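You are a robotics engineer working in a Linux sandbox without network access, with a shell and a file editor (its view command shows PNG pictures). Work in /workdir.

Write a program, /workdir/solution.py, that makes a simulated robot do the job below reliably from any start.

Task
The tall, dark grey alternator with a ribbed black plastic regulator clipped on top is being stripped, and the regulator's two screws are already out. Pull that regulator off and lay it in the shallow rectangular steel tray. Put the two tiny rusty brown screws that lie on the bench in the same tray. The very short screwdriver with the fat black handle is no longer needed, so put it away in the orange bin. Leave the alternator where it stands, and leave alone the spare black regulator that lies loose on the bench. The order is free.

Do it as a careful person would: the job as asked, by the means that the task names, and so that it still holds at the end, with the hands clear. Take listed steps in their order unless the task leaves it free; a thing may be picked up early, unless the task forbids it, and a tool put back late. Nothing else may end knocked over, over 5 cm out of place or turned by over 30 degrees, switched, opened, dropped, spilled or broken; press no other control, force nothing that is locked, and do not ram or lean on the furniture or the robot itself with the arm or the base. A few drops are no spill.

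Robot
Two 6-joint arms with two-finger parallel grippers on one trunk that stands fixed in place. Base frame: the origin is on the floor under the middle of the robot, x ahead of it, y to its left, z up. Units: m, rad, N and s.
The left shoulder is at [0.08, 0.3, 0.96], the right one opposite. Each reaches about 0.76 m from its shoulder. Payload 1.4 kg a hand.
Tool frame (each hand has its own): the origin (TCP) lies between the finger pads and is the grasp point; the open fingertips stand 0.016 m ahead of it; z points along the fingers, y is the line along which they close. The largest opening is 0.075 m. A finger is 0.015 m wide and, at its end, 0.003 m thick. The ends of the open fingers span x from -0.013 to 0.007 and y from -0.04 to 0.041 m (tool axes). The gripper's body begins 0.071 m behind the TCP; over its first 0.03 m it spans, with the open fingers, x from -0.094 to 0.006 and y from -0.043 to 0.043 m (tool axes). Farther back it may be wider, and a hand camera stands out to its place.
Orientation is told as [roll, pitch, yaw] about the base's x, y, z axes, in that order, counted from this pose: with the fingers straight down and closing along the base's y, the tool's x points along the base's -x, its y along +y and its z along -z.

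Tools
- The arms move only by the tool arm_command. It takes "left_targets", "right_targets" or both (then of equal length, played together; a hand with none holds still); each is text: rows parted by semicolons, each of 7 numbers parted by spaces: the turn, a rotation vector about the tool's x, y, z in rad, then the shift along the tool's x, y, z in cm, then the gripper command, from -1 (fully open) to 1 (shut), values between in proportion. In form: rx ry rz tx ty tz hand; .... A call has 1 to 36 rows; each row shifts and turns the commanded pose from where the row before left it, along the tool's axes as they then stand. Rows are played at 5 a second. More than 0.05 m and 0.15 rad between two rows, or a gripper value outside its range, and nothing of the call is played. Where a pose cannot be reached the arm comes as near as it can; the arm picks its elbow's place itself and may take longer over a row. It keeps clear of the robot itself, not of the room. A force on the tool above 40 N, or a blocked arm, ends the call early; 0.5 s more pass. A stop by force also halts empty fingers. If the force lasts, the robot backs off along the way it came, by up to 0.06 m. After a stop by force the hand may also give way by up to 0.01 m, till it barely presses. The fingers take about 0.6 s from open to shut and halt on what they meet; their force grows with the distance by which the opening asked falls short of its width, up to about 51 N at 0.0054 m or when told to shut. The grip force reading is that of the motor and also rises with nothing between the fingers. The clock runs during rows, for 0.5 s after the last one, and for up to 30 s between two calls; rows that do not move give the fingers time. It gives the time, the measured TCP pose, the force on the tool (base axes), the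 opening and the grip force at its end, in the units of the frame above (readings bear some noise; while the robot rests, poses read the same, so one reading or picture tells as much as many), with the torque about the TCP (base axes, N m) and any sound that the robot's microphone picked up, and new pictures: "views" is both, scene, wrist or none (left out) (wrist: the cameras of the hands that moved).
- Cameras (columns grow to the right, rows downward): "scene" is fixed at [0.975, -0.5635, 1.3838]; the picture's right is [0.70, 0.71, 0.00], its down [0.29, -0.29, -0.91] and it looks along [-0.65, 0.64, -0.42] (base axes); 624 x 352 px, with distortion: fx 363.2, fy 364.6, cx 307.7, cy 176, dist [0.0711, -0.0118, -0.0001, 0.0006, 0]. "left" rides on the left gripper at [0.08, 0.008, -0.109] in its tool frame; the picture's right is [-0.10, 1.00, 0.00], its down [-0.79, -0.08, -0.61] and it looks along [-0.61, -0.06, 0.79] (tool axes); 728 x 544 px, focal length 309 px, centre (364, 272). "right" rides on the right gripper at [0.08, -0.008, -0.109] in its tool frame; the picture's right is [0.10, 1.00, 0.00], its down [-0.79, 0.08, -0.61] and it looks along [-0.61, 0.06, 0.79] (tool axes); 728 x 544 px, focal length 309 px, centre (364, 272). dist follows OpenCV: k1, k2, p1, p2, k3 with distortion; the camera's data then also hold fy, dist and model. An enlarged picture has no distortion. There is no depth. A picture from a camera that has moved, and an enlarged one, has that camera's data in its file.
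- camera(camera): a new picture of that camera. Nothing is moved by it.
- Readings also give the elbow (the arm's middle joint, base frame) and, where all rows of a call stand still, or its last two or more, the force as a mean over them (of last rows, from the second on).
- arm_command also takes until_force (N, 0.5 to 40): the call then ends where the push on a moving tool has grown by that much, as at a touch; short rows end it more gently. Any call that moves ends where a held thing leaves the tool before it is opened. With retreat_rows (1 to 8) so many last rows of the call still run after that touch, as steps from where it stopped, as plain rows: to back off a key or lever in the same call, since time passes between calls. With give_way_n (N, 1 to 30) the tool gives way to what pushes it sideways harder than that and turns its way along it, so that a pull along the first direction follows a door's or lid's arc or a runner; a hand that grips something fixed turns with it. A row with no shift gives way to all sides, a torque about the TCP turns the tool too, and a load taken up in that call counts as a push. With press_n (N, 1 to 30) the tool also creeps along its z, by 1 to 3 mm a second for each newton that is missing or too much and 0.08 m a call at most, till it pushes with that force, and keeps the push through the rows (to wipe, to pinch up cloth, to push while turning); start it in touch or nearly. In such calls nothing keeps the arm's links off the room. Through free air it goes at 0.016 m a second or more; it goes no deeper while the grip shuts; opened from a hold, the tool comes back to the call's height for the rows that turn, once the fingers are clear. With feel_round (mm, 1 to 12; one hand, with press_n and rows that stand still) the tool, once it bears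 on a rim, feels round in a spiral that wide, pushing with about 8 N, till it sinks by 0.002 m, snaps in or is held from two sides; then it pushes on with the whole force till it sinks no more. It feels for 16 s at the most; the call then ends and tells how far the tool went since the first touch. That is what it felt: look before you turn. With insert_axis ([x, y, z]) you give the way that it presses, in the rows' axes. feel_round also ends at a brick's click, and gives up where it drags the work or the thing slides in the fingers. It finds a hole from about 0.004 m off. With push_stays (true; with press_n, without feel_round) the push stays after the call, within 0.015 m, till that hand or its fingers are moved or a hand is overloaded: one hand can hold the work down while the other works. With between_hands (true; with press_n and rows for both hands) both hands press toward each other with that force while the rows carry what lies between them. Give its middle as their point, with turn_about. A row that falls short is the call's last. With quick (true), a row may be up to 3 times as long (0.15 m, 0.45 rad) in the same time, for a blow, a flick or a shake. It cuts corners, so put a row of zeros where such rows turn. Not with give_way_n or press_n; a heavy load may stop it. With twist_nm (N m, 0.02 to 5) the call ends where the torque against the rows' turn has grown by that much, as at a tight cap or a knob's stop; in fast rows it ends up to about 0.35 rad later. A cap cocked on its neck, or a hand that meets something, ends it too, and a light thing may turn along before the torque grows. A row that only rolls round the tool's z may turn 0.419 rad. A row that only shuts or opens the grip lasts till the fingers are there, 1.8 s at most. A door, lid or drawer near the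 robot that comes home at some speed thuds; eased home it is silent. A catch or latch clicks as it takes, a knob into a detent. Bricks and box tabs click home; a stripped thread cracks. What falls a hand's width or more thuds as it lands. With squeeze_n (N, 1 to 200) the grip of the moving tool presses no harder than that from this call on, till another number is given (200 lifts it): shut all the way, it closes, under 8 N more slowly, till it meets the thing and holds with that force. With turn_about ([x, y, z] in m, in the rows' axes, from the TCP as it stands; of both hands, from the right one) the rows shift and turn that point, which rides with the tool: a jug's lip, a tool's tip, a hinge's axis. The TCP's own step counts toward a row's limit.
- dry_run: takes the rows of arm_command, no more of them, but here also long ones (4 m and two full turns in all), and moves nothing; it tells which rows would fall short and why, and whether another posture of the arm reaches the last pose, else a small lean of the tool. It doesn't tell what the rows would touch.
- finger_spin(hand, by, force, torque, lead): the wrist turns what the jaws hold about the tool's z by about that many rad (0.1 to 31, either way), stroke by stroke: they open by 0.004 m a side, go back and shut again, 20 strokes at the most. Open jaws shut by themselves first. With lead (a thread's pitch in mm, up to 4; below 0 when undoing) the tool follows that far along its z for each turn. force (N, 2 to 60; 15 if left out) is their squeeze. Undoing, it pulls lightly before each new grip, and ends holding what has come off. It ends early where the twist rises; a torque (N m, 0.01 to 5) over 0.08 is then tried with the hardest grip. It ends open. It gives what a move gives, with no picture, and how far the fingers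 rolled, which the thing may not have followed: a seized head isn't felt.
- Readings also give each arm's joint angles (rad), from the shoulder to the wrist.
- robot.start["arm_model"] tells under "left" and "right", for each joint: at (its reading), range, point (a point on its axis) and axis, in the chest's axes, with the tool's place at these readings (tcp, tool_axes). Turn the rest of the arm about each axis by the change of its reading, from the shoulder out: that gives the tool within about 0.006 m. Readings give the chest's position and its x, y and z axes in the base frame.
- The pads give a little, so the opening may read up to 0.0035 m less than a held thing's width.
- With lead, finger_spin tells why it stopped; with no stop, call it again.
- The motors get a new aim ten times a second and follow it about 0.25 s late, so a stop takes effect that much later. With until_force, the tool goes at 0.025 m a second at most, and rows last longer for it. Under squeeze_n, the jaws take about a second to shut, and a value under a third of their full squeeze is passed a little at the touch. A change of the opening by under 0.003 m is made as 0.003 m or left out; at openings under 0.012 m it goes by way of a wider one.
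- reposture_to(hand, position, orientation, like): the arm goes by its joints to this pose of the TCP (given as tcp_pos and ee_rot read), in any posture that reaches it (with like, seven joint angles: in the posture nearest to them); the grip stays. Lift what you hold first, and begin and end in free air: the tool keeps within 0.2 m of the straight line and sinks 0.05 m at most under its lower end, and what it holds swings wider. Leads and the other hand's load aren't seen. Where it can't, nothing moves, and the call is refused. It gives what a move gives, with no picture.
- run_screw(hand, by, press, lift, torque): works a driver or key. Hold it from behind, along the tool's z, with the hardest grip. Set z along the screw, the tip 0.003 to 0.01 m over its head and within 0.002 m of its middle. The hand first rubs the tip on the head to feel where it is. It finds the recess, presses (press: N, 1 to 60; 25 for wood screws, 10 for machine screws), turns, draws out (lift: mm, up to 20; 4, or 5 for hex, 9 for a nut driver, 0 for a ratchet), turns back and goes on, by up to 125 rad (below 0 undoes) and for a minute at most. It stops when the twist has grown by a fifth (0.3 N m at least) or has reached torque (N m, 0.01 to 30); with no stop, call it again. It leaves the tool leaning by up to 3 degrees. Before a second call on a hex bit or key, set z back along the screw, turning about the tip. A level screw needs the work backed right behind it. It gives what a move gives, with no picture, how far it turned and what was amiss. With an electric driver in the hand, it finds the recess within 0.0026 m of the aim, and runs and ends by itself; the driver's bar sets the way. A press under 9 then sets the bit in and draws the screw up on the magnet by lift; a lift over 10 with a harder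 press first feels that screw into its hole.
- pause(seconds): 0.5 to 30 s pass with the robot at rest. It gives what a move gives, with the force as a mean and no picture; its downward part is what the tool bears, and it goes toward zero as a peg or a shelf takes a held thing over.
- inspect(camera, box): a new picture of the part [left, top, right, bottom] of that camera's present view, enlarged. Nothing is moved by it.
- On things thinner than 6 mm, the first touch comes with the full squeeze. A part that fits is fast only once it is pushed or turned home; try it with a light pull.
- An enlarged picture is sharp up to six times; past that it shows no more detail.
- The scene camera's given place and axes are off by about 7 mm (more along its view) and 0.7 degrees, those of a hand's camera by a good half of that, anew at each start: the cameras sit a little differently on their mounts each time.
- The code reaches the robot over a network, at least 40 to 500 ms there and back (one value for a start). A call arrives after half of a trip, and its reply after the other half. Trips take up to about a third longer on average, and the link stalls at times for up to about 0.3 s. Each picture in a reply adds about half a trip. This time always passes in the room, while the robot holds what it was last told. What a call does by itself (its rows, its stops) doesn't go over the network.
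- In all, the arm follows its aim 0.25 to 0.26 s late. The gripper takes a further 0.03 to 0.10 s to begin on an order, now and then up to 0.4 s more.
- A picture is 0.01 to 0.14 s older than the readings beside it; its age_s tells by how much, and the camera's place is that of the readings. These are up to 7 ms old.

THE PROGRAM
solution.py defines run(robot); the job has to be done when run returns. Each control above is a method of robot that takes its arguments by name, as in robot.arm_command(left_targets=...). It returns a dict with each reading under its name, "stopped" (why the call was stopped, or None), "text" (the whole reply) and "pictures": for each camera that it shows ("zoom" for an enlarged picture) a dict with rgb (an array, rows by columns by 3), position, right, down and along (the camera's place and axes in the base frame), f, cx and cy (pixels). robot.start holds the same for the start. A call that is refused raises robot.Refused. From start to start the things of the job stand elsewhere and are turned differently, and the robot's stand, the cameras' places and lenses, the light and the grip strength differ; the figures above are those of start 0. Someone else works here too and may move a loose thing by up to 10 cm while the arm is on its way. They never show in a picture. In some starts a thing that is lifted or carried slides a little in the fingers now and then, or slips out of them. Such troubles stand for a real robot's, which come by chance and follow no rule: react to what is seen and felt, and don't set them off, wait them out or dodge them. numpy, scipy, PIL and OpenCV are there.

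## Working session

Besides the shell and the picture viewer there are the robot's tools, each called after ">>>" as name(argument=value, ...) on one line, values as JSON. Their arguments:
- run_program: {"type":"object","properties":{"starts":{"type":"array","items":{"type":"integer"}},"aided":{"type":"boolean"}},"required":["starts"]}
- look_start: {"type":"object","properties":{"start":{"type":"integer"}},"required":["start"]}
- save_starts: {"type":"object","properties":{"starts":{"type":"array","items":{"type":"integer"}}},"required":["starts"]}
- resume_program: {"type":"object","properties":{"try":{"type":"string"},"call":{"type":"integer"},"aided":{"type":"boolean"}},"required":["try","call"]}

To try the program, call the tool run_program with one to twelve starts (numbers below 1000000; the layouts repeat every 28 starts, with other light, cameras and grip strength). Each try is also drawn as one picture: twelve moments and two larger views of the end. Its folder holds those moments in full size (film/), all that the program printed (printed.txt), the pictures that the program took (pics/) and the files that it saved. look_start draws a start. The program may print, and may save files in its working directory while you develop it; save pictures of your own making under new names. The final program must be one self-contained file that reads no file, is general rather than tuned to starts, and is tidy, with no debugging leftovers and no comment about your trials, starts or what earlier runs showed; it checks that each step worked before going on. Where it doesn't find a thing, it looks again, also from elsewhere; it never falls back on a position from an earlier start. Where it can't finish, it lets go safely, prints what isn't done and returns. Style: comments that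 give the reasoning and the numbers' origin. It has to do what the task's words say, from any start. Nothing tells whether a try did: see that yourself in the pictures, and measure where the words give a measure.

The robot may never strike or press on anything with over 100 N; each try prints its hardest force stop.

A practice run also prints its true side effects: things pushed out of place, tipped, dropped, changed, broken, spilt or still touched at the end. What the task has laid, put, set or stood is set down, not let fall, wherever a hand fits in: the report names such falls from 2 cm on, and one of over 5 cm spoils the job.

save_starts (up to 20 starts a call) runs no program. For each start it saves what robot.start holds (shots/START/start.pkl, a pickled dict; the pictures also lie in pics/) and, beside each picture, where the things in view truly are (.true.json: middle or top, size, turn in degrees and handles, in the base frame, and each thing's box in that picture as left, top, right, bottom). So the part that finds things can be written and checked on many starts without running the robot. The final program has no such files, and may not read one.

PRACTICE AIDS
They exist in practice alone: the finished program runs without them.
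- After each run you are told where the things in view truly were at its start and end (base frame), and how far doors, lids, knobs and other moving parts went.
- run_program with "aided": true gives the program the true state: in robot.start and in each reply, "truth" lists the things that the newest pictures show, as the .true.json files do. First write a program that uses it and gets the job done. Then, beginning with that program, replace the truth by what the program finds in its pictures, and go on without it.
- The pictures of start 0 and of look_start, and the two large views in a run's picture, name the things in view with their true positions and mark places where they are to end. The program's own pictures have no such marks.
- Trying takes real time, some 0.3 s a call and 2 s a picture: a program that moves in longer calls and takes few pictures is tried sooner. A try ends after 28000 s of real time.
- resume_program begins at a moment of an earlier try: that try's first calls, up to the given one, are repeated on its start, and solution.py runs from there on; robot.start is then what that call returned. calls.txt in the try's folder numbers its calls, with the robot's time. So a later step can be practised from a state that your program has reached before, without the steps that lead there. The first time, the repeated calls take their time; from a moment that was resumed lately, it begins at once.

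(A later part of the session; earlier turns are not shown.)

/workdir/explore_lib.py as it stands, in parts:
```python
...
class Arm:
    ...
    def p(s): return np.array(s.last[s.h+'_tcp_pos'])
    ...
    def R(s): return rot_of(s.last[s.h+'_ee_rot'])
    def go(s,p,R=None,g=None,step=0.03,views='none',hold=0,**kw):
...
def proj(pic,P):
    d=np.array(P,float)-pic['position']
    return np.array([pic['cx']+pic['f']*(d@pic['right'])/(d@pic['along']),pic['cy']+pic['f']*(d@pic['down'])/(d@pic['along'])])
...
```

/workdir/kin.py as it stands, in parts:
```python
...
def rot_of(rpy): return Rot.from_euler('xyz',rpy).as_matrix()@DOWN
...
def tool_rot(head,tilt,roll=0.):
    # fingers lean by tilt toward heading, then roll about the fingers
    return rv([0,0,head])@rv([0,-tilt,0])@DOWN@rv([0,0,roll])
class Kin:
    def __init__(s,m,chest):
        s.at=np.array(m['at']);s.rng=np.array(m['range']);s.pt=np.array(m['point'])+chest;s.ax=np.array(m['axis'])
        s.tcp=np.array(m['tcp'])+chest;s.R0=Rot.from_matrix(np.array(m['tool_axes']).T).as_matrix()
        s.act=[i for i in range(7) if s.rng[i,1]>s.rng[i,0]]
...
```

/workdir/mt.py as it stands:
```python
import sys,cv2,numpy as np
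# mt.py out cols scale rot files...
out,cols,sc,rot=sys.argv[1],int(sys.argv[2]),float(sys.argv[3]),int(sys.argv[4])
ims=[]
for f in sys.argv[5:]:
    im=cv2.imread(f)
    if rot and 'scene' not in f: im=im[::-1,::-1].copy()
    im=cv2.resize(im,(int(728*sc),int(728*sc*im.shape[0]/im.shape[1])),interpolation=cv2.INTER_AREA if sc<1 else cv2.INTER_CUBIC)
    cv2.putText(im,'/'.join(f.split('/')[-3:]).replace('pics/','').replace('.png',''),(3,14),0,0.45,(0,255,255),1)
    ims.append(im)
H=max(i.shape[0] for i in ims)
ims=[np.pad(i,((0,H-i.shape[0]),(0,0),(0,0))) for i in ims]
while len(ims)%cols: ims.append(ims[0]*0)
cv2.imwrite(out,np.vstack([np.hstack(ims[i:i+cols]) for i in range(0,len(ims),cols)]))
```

```bash
cd /workdir
cat > e1.py <<'E'
def run(robot):
    L=Arm(robot,'left');Rr=Arm(robot,'right');D=np.radians
    log=[]
    Rr.go([0.33,-0.3,1.0],tool_rot(0,D(10)))
    sc=robot.start['pictures']['scene']
    def sz(a):
        c=a.p-0.085*a.R[:,2]
        u,v=proj(sc,c);w=75
        log.append(('zoom',robot.inspect(camera='scene',box=[int(u-w),int(v-w*.75),int(u+w),int(v+w*.75)]),a.last))
        u,v=proj(sc,a.p-0.02*a.R[:,2]);w=36
        log.append(('zoom',robot.inspect(camera='scene',box=[int(u-w),int(v-w*.75),int(u+w),int(v+w*.75)]),a.last))
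    Rr.go([0.38,-0.2,1.15],tool_rot(D(58),D(35),D(0)))
    Rr.go([0.38,-0.2,1.15],tool_rot(D(58),D(35),D(15)),hold=2);sz(Rr)
    Rr.go([0.46,-0.3,1.12],tool_rot(D(0),D(35),D(0)))
    Rr.go([0.46,-0.3,1.12],tool_rot(D(-15),D(50),D(0)),hold=2);sz(Rr)
    Rr.go([0.40,-0.22,1.0],tool_rot(D(10),D(10),D(0)),hold=2)
    L.go([0.33,0.3,1.0],tool_rot(0,D(10)));L.go([0.45,0.22,1.0],tool_rot(0,D(15)))
    for a in(L,Rr):
        for g in(-1,-0.5,0,0.5,1):
            r=a.go(a.cp,g=g,hold=4,views='wrist');log.append((a.h,r));print(g,r[a.h+'_opening'],r[a.h+'_grip_force'])
    pickle.dump((robot.start,log),open('log.pkl','wb'))
E
cat kin.py explore_lib.py e1.py > solution.py
python3 - <<'E'
import pickle,cv2,numpy as np
from kin import *
M={'left':[],'right':[]};rows=[]
for h in M:
  ims=[]
  for s in range(40):
    st=pickle.load(open(f'shots/{s}/start.pkl','rb'));p=st['pictures'][h];R=rot_of(st[h+'_ee_rot'])
    M[h].append(np.r_[R.T@(p['position']-st[h+'_tcp_pos']),R.T@p['right'],R.T@p['along'],p['f']])
    ims.append(p['rgb'][200:330,240:500,::-1])
  print(h,np.mean(M[h],0).round(4),np.std(M[h],0).round(4))
  rows.append(np.hstack(ims[:5]));rows.append(np.hstack(ims[5:10]))
cv2.imwrite('v/a.png',np.vstack(rows))
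E
```

```text
left [ 7.990e-02  8.000e-03 -1.094e-01 -9.740e-02  9.953e-01  2.000e-04
 -6.092e-01 -5.980e-02  7.907e-01  3.094e+02] [0.0007 0.0006 0.0003 0.0009 0.0001 0.0012 0.0008 0.001  0.0006 0.    ]
right [ 8.010e-02 -8.100e-03 -1.092e-01  9.770e-02  9.952e-01  1.000e-04
 -6.092e-01  5.970e-02  7.908e-01  3.094e+02] [0.0009 0.0008 0.0001 0.001  0.0001 0.0011 0.001  0.0011 0.0007 0.    ]
```

>>> run_program(starts=[28])

```text
start 28: the program ran to its end; ended at 33 s after 22 calls; force stops 0; side effects: none; picture: runs/006_start28/film.png
truly, at the start (base frame, m): worn regulator middle [0.548, 0.036, 1.022], turned -78.0 degrees; regulator screw middle [0.463, -0.066, 0.886], turned -129.0 degrees; steel parts tray middle [0.56, -0.125, 0.891], turned 0.0 degrees; regulator screw middle [0.452, -0.028, 0.886], turned 103.0 degrees; stubby screwdriver middle [0.595, 0.237, 0.896], turned -90.0 degrees; orange parts bin middle [0.54, -0.25, 0.915], turned 0.0 degrees; red test lead middle [0.451, 0.185, 0.831]; red tool tin middle [0.521, 0.413, 0.892], turned -19.0 degrees; red test probe middle [0.484, 0.151, 0.885], turned -22.0 degrees; black test lead middle [0.451, 0.154, 0.806]; multimeter dial middle [0.603, 0.312, 0.915], turned to 0.0 degrees (shut -100.0, open 100.0); digital multimeter middle [0.612, 0.313, 0.901], turned -86.0 degrees; red tin lid middle [0.541, 0.469, 0.892], turned to 180.0 degrees (shut 0.0, open 180.0); black test probe middle [0.519, 0.089, 0.885], turned -26.0 degrees; cross-peen hammer middle [0.51, -0.535, 0.894], turned -102.0 degrees; spare regulator middle [0.637, 0.166, 0.894], turned -138.0 degrees
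truly, at the end (base frame, m): worn regulator middle [0.548, 0.036, 1.022], turned -78.0 degrees; steel parts tray top [0.56, -0.125, 0.883], turned 0.0 degrees; regulator screw middle [0.463, -0.066, 0.886], turned -129.0 degrees; steel parts tray middle [0.56, -0.125, 0.891], turned 0.0 degrees; regulator screw middle [0.452, -0.028, 0.886], turned 103.0 degrees; stubby screwdriver middle [0.595, 0.237, 0.896], turned -90.0 degrees; orange parts bin middle [0.54, -0.25, 0.915], turned 0.0 degrees; red test probe middle [0.484, 0.151, 0.885], turned -22.0 degrees; red test lead middle [0.451, 0.185, 0.831]; black test probe middle [0.519, 0.089, 0.885], turned -26.0 degrees; multimeter dial middle [0.603, 0.312, 0.915], turned to 0.0 degrees (shut -100.0, open 100.0); black test lead middle [0.451, 0.154, 0.806]; digital multimeter middle [0.612, 0.313, 0.901], turned -86.0 degrees; dirty alternator middle [0.575, 0.042, 0.956], turned -78.0 degrees; spare regulator middle [0.637, 0.166, 0.894], turned -138.0 degrees; cross bit middle [0.513, 0.41, 0.89], turned -103.0 degrees
truly, parts that move: multimeter dial turns from -100 (shut) to 100 (open) degrees: 0 at the start, 0 to 0 on the way, 0 at the end; red tin lid turns from 0 (shut) to 180 (open) degrees: 180 at the start, 180 to 180 on the way, 180 at the end; small bench drawer slides from 0 (shut) to 320 (open) mm: 0 at the start, 0 to 0 on the way, 0 at the end
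-1 0.075 0.1
-0.5 0.056 0.1
0 0.0379 0.1
0.5 0.019 0.1
1 0.0 39.4
-1 0.075 0.1
-0.5 0.056 0.0
0 0.0379 0.1
0.5 0.019 0.1
1 0.0 39.3
```

View /workdir/v/a.png

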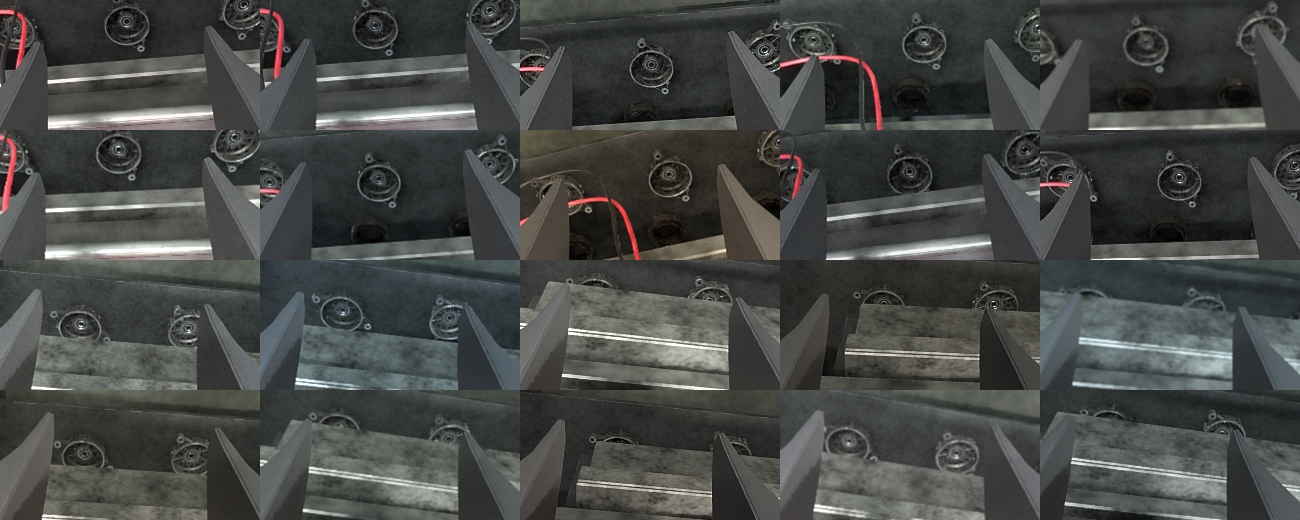

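```bash
cd /workdir; P=runs/006_start28/pics; python3 mt.py v/a.png 2 0.9 0 $P/*zoom.png; python3 - <<'E'
import cv2,glob,numpy as np
f=sorted(glob.glob('runs/006_start28/pics/*right.png'))[1:]
im=[cv2.resize(cv2.imread(x)[200:420,240:500][::-1,::-1],None,fx=1.68,fy=1.68,interpolation=cv2.INTER_CUBIC) for x in f[::2]]
a=cv2.imread('v/a.png');b=np.hstack(im);b=cv2.resize(b,(a.shape[1],b.shape[0]));cv2.imwrite('v/a.png',np.vstack([a,b]))
E
```

```text
(no output)
```

View /workdir/v/a.png

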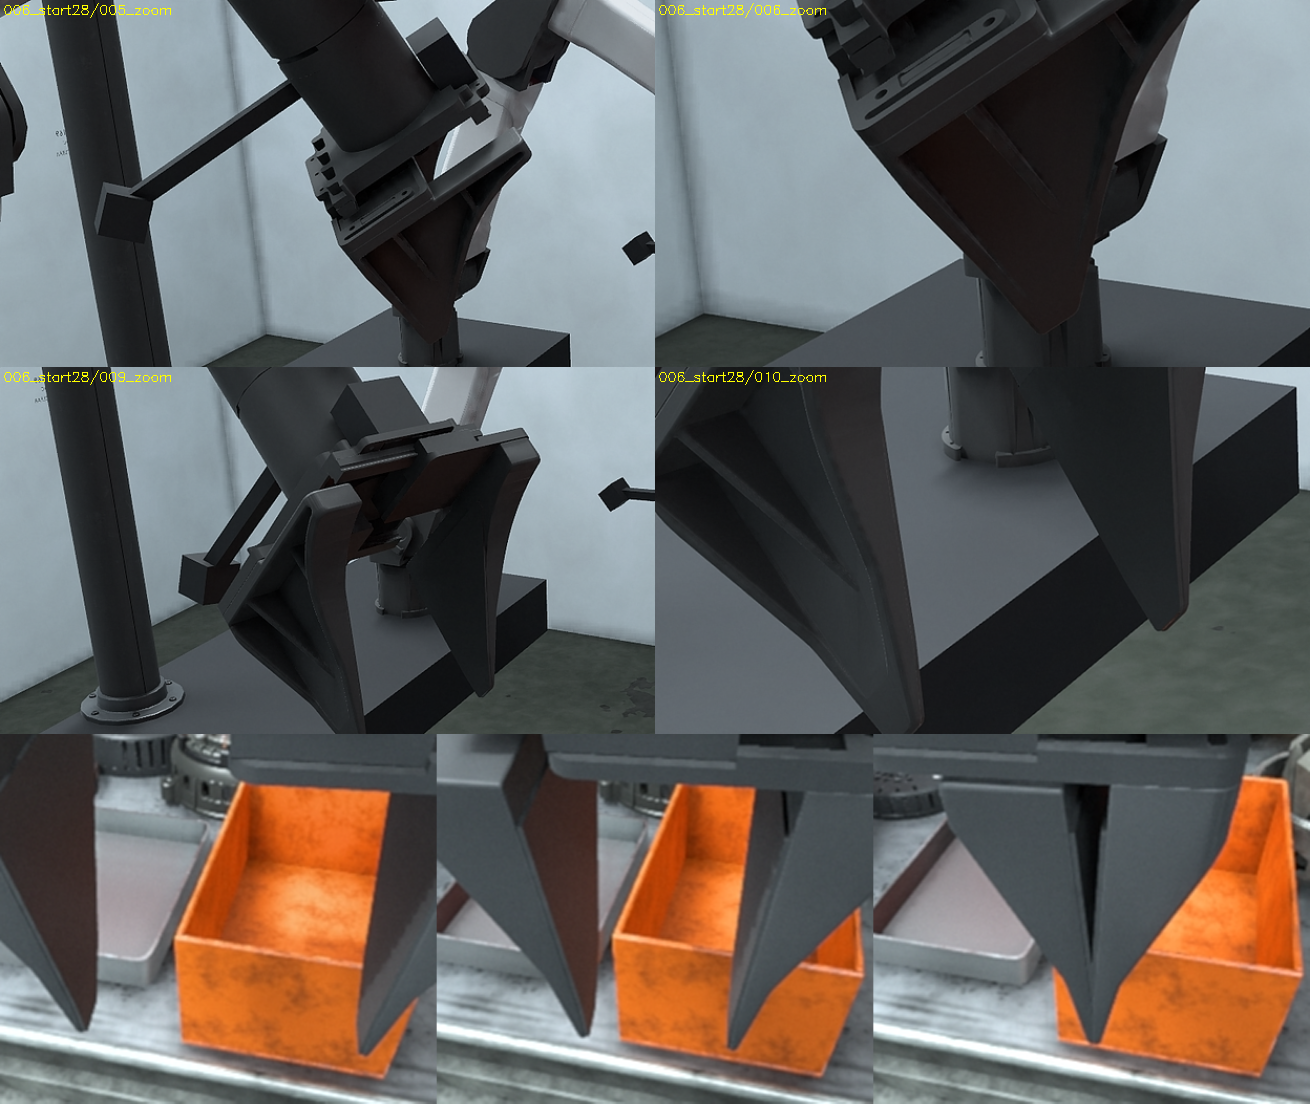

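```bash
cd /workdir; cat > fing.py <<'E'
import pickle,cv2,numpy as np
from kin import *
from scipy.optimize import minimize
from scipy.ndimage import map_coordinates
np.set_printoptions(linewidth=170,suppress=True,precision=4)
def mount(h):
    s=1 if h=='left' else -1
    right=np.array([-s*.0975,.9952,0]);along=np.array([-.6092,-s*.0597,.7908]);R=Rot.from_matrix(np.array([right,np.cross(along,right),along]).T).as_matrix()
    return R,np.array([.08,s*.008,-.1093])
def trace(s,h,t):
    st,log=pickle.load(open(f'runs/005_start{s}/log.pkl','rb'))
    ims=np.array([r['pictures'][h]['rgb'].max(2) for hh,r in log if hh==h]).astype(np.float32)
    mx=np.percentile(ims,85,axis=0);R,C=mount(h);C=C+t
    out={}
    for side in(-1,1):
        tip=(np.array([.007,side*.0385,.015])-C)@R;tip=tip[:2]/tip[2]*309.4+[364,272]
        pts={'in':[],'out':[]}
        for v in range(int(tip[1])-20,int(tip[1])+90):
            row=mx[v];u0=int(tip[0])-100;seg=row[u0:u0+200]<135
            idx=np.flatnonzero(seg)
            if len(idx)==0: continue
            runs=np.split(idx,np.flatnonzero(np.diff(idx)>1)+1);runs=[r for r in runs if r[0]-18<100<r[-1]+18]
            if not runs: continue
            r=max(runs,key=len);a,b=u0+r[0],u0+r[-1]
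            ua=a-(135-row[a])/(row[a-1]-row[a]+1e-6)+.5;ub=b+(135-row[b])/(row[b+1]-row[b]+1e-6)+.5
            ui,uo=(ua,ub) if side>0 else (ub,ua)
            for k,u in(('in',ui),('out',uo)):
                d=R@np.array([(u-364)/309.4,(v+.5-272)/309.4,1])
                pts[k].append(C+d*((side*.0375-C[1])/d[1] if k=='in' else (.007-C[0])/d[0]))
        out[side]={k:np.array(v) for k,v in pts.items()}
    return out
if __name__=='__main__':
  for s,h in((28,'right'),(28,'left')):
    o=trace(s,h,np.zeros(3))
    for side in o:
        print(h,side,'out yz',(o[side]['out'][[0,3,8,15,22,30,45,60]][:,1:]*1000).round(1).tolist())
        print(h,side,'in xz',(o[side]['in'][[0,3,8,15,22,30,45,60]][:,::2]*1000).round(1).tolist())
E
python3 fing.py
```

```text
right -1 out yz [[-46.7, 19.6], [-46.6, 16.8], [-39.0, 11.7], [-40.3, 5.5], [-41.2, -0.2], [-42.3, -6.4], [-44.5, -16.7], [-48.9, -26.0]]
right -1 in xz [[21.1, -5.0], [19.3, -4.0], [2.1, 20.4], [-2.9, 22.2], [-6.2, 20.9], [-9.8, 19.1], [-15.1, 13.7], [-21.8, 10.1]]
right 1 out yz [[40.7, 13.2], [41.6, 10.7], [42.4, 6.7], [43.5, 1.4], [44.2, -3.7], [45.3, -9.1], [48.2, -18.2], [51.7, -26.2]]
right 1 in xz [[10.4, 7.3], [6.7, 10.6], [4.0, 10.5], [-0.3, 10.9], [-3.6, 9.8], [-11.7, 14.0], [-14.8, 6.0], [-16.0, -3.5]]
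left -1 out yz [[-43.5, 35.0], [-40.4, 31.3], [-39.7, 26.0], [-34.4, 18.4], [-40.8, 13.2], [-41.8, 6.6], [-43.6, -4.5], [-46.0, -14.1]]
left -1 in xz [[-184.3, 387.7], [-59.9, 151.6], [-28.5, 87.5], [-7.7, 43.2], [2.4, 19.9], [-2.1, 19.5], [-9.0, 16.2], [-13.7, 10.0]]
left 1 out yz [[47.2, 34.3], [38.8, 32.6], [43.4, 20.2], [42.2, 13.8], [43.0, 7.5], [44.7, 0.8], [47.9, -10.6], [51.0, -20.6]]
left 1 in xz [[9.1, 32.0], [-5.5, 58.2], [14.7, 7.0], [3.2, 21.3], [3.5, 14.4], [-1.5, 15.4], [-12.1, 18.0], [-19.9, 15.8]]
```

```bash
cd /workdir; cat > fing2.py <<'E'
from fing import *
def field(rgb,sig):
    g=cv2.GaussianBlur(np.log(rgb.astype(np.float32).mean(2)+25),(0,0),sig)
    gx=cv2.Sobel(g,cv2.CV_32F,1,0)/8*sig;gy=cv2.Sobel(g,cv2.CV_32F,0,1)/8*sig
    m=np.hypot(gx,gy)+1e-6;w=1/(m*(m+0.06))
    return np.dstack([(gx*gx-gy*gy)*w,2*gx*gy*w])
ZO=[.005,-.008,-.02,-.035,-.05];ZI=[.008,0,-.012,-.025]
def model(a):
    # a: tip z, outer y (6), inner y (5), tip inner y
    zt=a[0];lines=[]
    o=[(.007,a[1],zt)]+[(.007,y,z) for y,z in zip(a[2:7],ZO)]
    i=[(-.003,a[7],.016)]+[(-.003-.62*(.016-z),y,z) for y,z in zip(a[8:12],ZI)]
    P=[];T=[]
    for l in(o,i,[o[0],(.007,a[12],zt)]):
        l=np.array(l)
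        for p,q in zip(l[:-1],l[1:]):
            for t in np.arange(.5,6)/6:P.append(p+t*(q-p));T.append((q-p)/np.linalg.norm(q-p))
    P=np.array(P);T=np.array(T);m=[1,-1,1]
    return np.r_[P,P*m],np.r_[T,T*m]
def score(F,h,P,T,t):
    R,C=mount(h);d=(P[None]-C-np.atleast_2d(t)[:,None])@R;e=T@R
    uv=d[...,:2]/d[...,2:];tt=e[:,:2]-uv*e[:,2:];uv=(uv*309.4+[363.5,271.5]).astype(np.float32)
    s=np.stack([map_coordinates(F[...,k],[uv[...,1],uv[...,0]],order=1) for k in(0,1)],-1)
    return (-(s[...,0]*(tt[...,0]**2-tt[...,1]**2)+s[...,1]*2*tt[...,0]*tt[...,1])/(tt**2).sum(-1)).mean(-1)
G=np.array(np.meshgrid(*[np.arange(-9,9.1,1)*1e-3]*3)).reshape(3,-1).T
def fit_t(F2,F1,h,P,T):
    t=G[score(F2,h,P,T,G).argmax()]
    r=minimize(lambda x:-score(F1,h,P,T,x*1e-3)[0],t*1e3,method='Nelder-Mead',options=dict(initial_simplex=t*1e3+np.r_[np.zeros((1,3)),np.eye(3)*.6],xatol=.02,fatol=1e-5));return r.x*1e-3,-r.fun
if __name__=='__main__':
    D=[]
    for s in(0,5,28,56):
        st,log=pickle.load(open(f'runs/005_start{s}/log.pkl','rb'))
        for h in('left','right'):
            ims=[r['pictures'][h]['rgb'] for hh,r in log if hh==h]
            D.append((h,np.mean([field(i,2) for i in ims],0),np.mean([field(i,1) for i in ims],0)))
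    S=[]
    for s in range(40):
        st=pickle.load(open(f'shots/{s}/start.pkl','rb'))
        for h in('left','right'): i=st['pictures'][h]['rgb'];S.append((h,field(i,2),field(i,1)))
    a=np.array([.015,.040,.042,.044,.049,.055,.061,.0375,.0375,.0375,.038,.0385,.0375])
    for rep in range(4):
        P,T=model(a);ts=[fit_t(F2,F1,h,P,T) for h,F2,F1 in D]
        t0=np.array([np.r_[fit_t(F2,F1,h,P,T)] for h,F2,F1 in S]) if rep>0 else np.zeros((1,4))
        mean=np.median(t0[:,:3],0)*[1,0,1];print('starts mean',t0.mean(0),'med',np.median(t0,0),'std',t0.std(0))
        def f(x):
            P,T=model(x[:13]*1e-3);return -sum(score(d[1 if rep==0 else 2],d[0],P,T,t[0]-mean)[0] for d,t in zip(D,ts))
        r=minimize(f,a*1e3,method='Powell',bounds=[(v-4,v+4) for v in a*1e3],options=dict(xtol=.01,ftol=1e-4));a=r.x*1e-3
        print((a*1e3).round(1),-r.fun/8)
    print(np.array([np.r_[t[0]*1e3,t[1]] for t in ts]).round(2))
    out=[]
    for (h,F2,F1),t in list(zip(D,ts))[4:6]:
        P,T=model(a);t=fit_t(F2,F1,h,P,T)[0]
        im=cv2.resize(np.uint8(np.clip(np.linalg.norm(F1,axis=2)*300,0,255)),None,fx=3,fy=3);im=cv2.cvtColor(im,8);R,C=mount(h);d=(P-C-t)@R
        for u in (d[:,:2]/d[:,2:]*309.4+[364,272])*3: cv2.circle(im,(int(u[0]),int(u[1])),1,(0,0,255),-1)
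        out.append(im[620:1150,500:1750])
    cv2.imwrite('v/a.png',np.vstack(out))
E
time python3 fing2.py
```

```text
starts mean [0. 0. 0. 0.] med [0. 0. 0. 0.] std [0. 0. 0. 0.]
[14.7 40.  42.1 44.1 48.1 54.7 61.  38.6 37.9 37.5 37.3 37.3 39.3] 0.5229558406740824
starts mean [ 0.0018 -0.0002 -0.0033  0.4816] med [ 0.0019 -0.0006 -0.0032  0.4952] std [0.0034 0.0022 0.004  0.0515]
[14.5 39.2 41.3 43.3 47.4 54.  60.1 37.5 36.8 36.5 36.3 36.3 38.6] 0.48719761078774687
starts mean [ 0.     -0.0002 -0.      0.4974] med [-0.     -0.0004 -0.      0.4964] std [0.0033 0.0022 0.0038 0.0519]
[14.6 39.2 41.3 43.3 47.4 54.  60.1 37.5 36.8 36.5 36.3 36.4 38.5] 0.503389761515123
starts mean [ 0.0001 -0.0002 -0.      0.4973] med [-0.0001 -0.0005 -0.      0.5035] std [0.0033 0.0022 0.0038 0.0527]
[14.7 39.3 41.4 43.4 47.5 54.1 60.2 37.5 36.9 36.5 36.3 36.4 38.6] 0.5031571641715753
[[-1.69 -0.39  3.56  0.51]
 [ 0.22  1.24  3.29  0.5 ]
 [-1.56  0.63  4.12  0.53]
 [-1.9  -3.54  0.19  0.49]
 [-0.96 -0.89 -0.66  0.52]
 [-0.42 -1.16  2.27  0.48]
 [ 0.68 -4.97  0.49  0.51]
 [ 6.56 -3.48 -2.47  0.48]]
real	0m41.929s
user	0m38.226s
sys	0m3.236s
```

View /workdir/v/a.png

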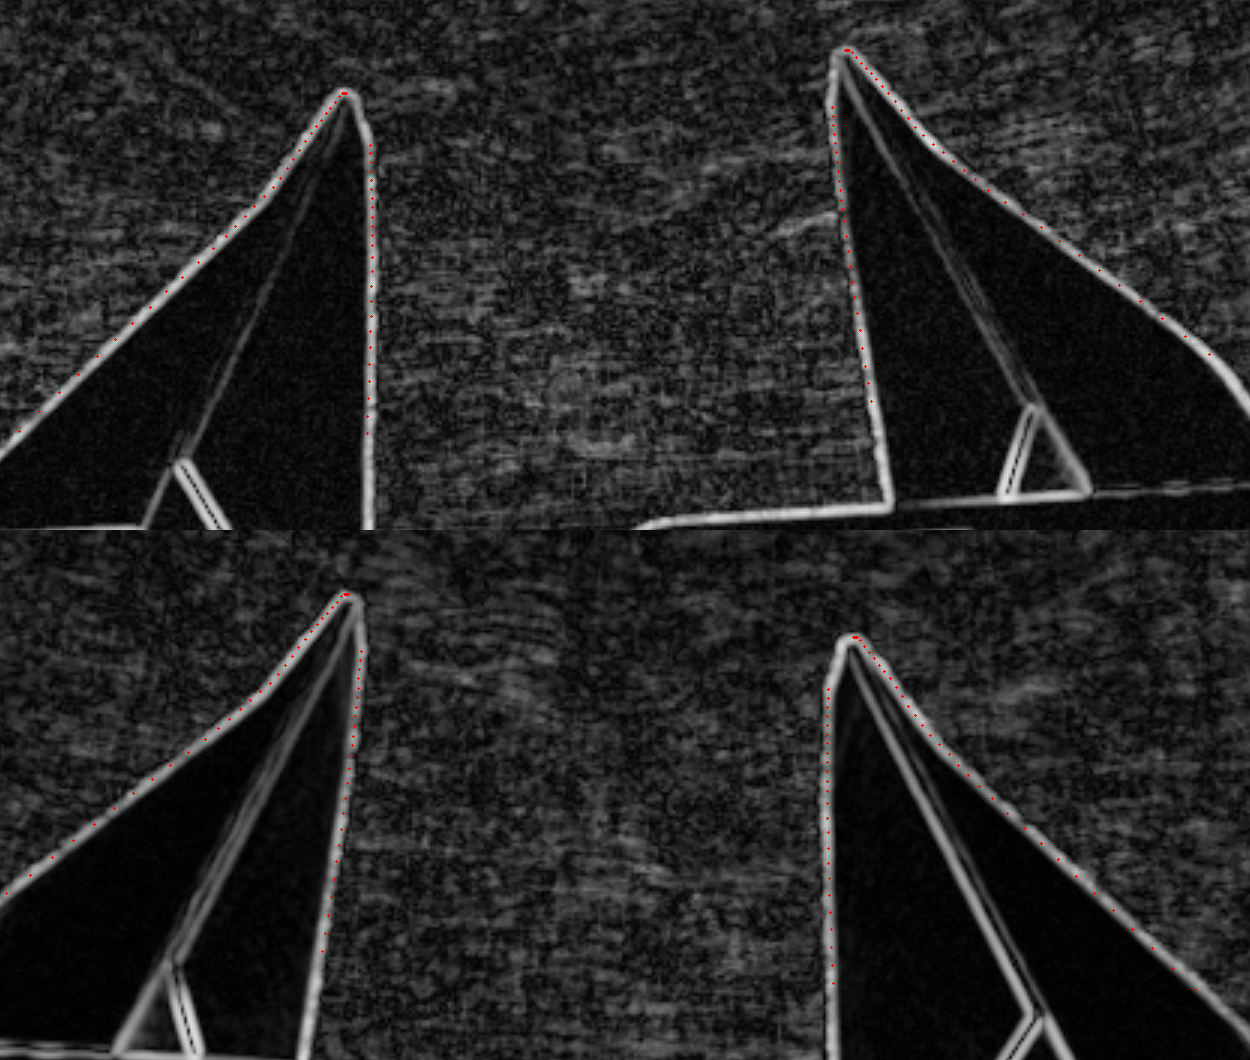

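```bash
cd /workdir; mkdir -p src; cat > src/a_geometry.py <<'E'
import itertools

import cv2
import numpy as np
from scipy.optimize import least_squares
from scipy.spatial.transform import Rotation

MM = 0.001
DEG = np.pi / 180
UP = np.array([0.0, 0.0, 1.0])
FINGERS_DOWN = np.diag([-1.0, 1.0, -1.0])  # the tool's axes at roll = pitch = yaw = 0


class Trouble(Exception):
    """A step did not work; the text says what was seen or felt."""


# ---------------------------------------------------------------- geometry

def turn(vector):
    return cv2.Rodrigues(np.asarray(vector, float))[0]


def turn_vector(matrix):
    return Rotation.from_matrix(matrix).as_rotvec()


def nearest_rotation(columns):
    return Rotation.from_matrix(np.array(columns, float).T).as_matrix()


def unit(vectors):
    return vectors / (np.linalg.norm(vectors, axis=-1, keepdims=True) + 1e-12)


def distance(a, b):
    return float(np.linalg.norm(np.subtract(a, b)))


def wrap(angle, period=2 * np.pi):
    return (angle + period / 2) % period - period / 2


def tool_axes(heading, lean):
    """Fingers leaning from straight down toward a heading; they close level, across it."""
    return turn([0, 0, heading]) @ turn([0, -lean, 0]) @ FINGERS_DOWN


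def placed(points, poses):
    """Points (n, 3) of a thing at each pose [x, y, z, yaw] of (..., 4): gives (..., n, 3)."""
    poses = np.asarray(poses, float)[..., None, :]
    c, s = np.cos(poses[..., 3]), np.sin(poses[..., 3])
    x, y, z = np.asarray(points, float).reshape(-1, 3).T
    return np.stack([c * x - s * y, s * x + c * y, z + 0 * c], -1) + poses[..., :3]


def in_frame(points, pose):
    """The reverse of placed, for one pose."""
    return (np.asarray(points) - pose[:3]) @ turn([0, 0, pose[3]])


def grid(*axes):
    return np.array(list(itertools.product(*axes)), float)


def climb(score, start, steps, rounds=4):
    """Pattern search for the top of score, which rates many candidates at once."""
    best = np.array(start, float)
    moves = np.unique(grid(*[(-s, 0, s) for s in steps]), axis=0)
    for _ in range(rounds):
        for _ in range(6):
            rating = score(best + moves)
            move = moves[rating.argmax()]
            best = best + move
            if not move.any():
                break
        moves = moves / 2
    return best, float(rating.max())


class Kinematics:
    """An arm's joint chain as robot.start describes it."""

    def __init__(self, model, chest):
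        self.joints = [i for i, (low, high) in enumerate(model["range"]) if high > low]
        self.home = np.array(model["at"])[self.joints]
        self.limits = np.array(model["range"])[self.joints]
        self.points = np.array(model["point"])[self.joints] + chest
        self.axes = unit(np.array(model["axis"])[self.joints])
        self.tcp = np.array(model["tcp"]) + chest
        self.tool = nearest_rotation(model["tool_axes"])
        self.shoulder = self.points[0]

    def forward(self, angles):
        """The TCP, the tool's axes, and a point and the axis of each joint."""
        axes, shift, pivots, spins = np.eye(3), np.zeros(3), [], []
        for point, axis, change in zip(self.points, self.axes, angles - self.home):
            pivots.append(axes @ point + shift)
            spins.append(axes @ axis)
            axes = axes @ turn(axis * change)
            shift = pivots[-1] - axes @ point
        return axes @ self.tcp + shift, axes @ self.tool, np.array(pivots), np.array(spins)

    def inverse(self, position, axes, angles):
        """Joint angles for a pose by damped Newton steps, or None if it is out of reach."""
        lever = 0.2  # about the hand's length: weighs radians against metres
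        for _ in range(30):
            tcp, tool, pivots, spins = self.forward(angles)
            miss = np.r_[position - tcp, lever * turn_vector(axes @ tool.T)]
            if np.linalg.norm(miss) < 0.1 * MM:
                return angles
            jacobian = np.c_[np.cross(spins, tcp - pivots), lever * spins].T
            step = jacobian.T @ np.linalg.solve(jacobian @ jacobian.T + 2e-5 * np.eye(6), miss)
            step *= min(1, 0.4 / np.abs(step).max())
            angles = np.clip(angles + step, self.limits[:, 0] + 0.03, self.limits[:, 1] - 0.03)
        return None

E
cat > fitsag.py <<'E'
exec(open('src/a_geometry.py').read())
import pickle
from ba import camR
from kin import rot_of
np.set_printoptions(linewidth=170,suppress=True,precision=3)
Rs,Cs,X,e,ci,pi,uv,desc,R0,C0=pickle.load(open('ba1.pkl','rb'))
V=[];ST={}
for s in(28,56):
    st,log=pickle.load(open(f'runs/005_start{s}/log.pkl','rb'));ST[s]=st
    V+=[(s,h,r,r['pictures'][h]) for h,r in log]
A=[(s,h) for s in(28,56) for h in('right','left')]
D=[]
for a,(s,h) in enumerate(A):
    k=Kinematics(ST[s]['arm_model'][h],np.array([0,0,.96]));last=None
    for i,v in enumerate(V):
        if v[:2]!=(s,h):continue
        q=np.array(v[2][h+'_joint angles'])[k.joints]
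        sg=np.zeros(6) if last is None else np.tanh((q-last)/0.01);last=q
        p,R,P,S=k.forward(q)
        D.append((a,k,q,i,np.array(v[2][h+'_tcp_pos']),p,R,np.einsum('ij,ij->i',np.cross((p+2*P[4])/3-P,-UP),S),sg))
for mode in(0,1,2):
    def f(x):
        o=[];g=x[60:66]*(mode>0);bl=x[66:72]*(mode>1)
        for a,k,q,i,pr,p,R,lev,sg in D:
            y=x[a*15:a*15+15];p1,R1,_,_=k.forward(q+y[:6]+g*lev+bl*sg);dR=R1@R.T
            Rc=dR@R@turn(y[6:9])@R.T@R0[i];C=pr+p1-p+y[12:15]+dR@(C0[i]-pr)+R1@y[9:12]
            o.append(np.r_[turn_vector(Rc@Rs[i].T)*600,(C-Cs[i])*2000])
        return np.r_[np.ravel(o),(x[:60].reshape(4,15)*np.r_[[1/.015]*3,1/.05,1/.015,1/.015,[1/.005]*3,[1/.003]*3,[1/.015]*3]).ravel(),x[60:66]/.05,x[66:]/.003]
    r=least_squares(f,np.zeros(72));o=r.fun[:len(D)*6].reshape(-1,6)
    print(mode,'rms',np.degrees(o[:,:3].std(0)/600),o[:,3:].std(0)/2,'sag',r.x[60:66],'backlash deg',np.degrees(r.x[66:]))
    y=r.x[:60].reshape(4,15);print(np.c_[np.degrees(y[:,:9]),y[:,9:]*1e3].round(1))
E
python3 fitsag.py
```

```text
0 rms [0.086 0.115 0.127] [0.324 0.62  0.367] sag [0. 0. 0. 0. 0. 0.] backlash deg [0. 0. 0. 0. 0. 0.]
[[ -0.2   0.5  -0.3   2.9  -0.3   0.2   0.1   0.3   0.1  -0.6  -2.   -0.6  10.2   1.2  -0.6]
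 [ -0.2   0.4  -0.6  -3.1  -0.5   0.7  -0.3  -0.2  -0.1   1.2  -0.9  -3.3 -14.7   0.    1.2]
 [ -0.3   0.5  -0.1   2.6  -0.3   0.3   0.2  -0.1   0.1   6.8  -2.8  -4.3   7.5  -1.   -0.2]
 [ -0.1   0.6  -0.8  -3.   -0.7   0.3  -0.    0.1   0.    3.   -3.3  -3.  -13.   -0.6   1.6]]
1 rms [0.069 0.054 0.125] [0.334 0.614 0.307] sag [-0.     0.027 -0.001  0.052  0.017  0.047] backlash deg [0. 0. 0. 0. 0. 0.]
[[ -0.   -0.3   0.1   2.5  -0.2   0.3  -0.    0.3   0.1  -0.6  -1.7   0.5  11.    0.4   0.7]
 [ -0.2  -0.5   0.   -3.6  -0.4   0.8  -0.3  -0.2  -0.1   0.9  -1.1  -2.8 -14.2   0.6   2.3]
 [ -0.1  -0.4   0.3   2.3  -0.2   0.4   0.1  -0.1   0.1   6.8  -2.4  -3.2   8.4  -1.8   1.1]
 [ -0.   -0.4  -0.1  -3.6  -0.7   0.3  -0.1   0.1   0.    2.7  -3.5  -2.5 -12.4  -0.    2.7]]
2 rms [0.059 0.043 0.062] [0.189 0.284 0.236] sag [0.    0.029 0.004 0.047 0.013 0.021] backlash deg [-0.141 -0.038 -0.018 -0.003 -0.089 -0.037]
[[  0.   -0.3  -0.    2.7  -0.1   0.4  -0.1   0.1   0.1  -1.4  -1.7   0.7  10.6   0.4   0.3]
 [ -0.2  -0.5  -0.1  -3.4  -0.4   0.8  -0.2  -0.4  -0.1  -0.3  -1.8  -1.7 -15.2   1.1   2.5]
 [ -0.1  -0.4   0.2   2.5  -0.1   0.4   0.1  -0.3   0.1   6.1  -2.5  -3.1   8.   -1.8   0.9]
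 [ -0.1  -0.4  -0.2  -3.4  -0.6   0.3   0.   -0.1   0.1   1.4  -4.2  -1.3 -13.5   0.5   2.9]]
```

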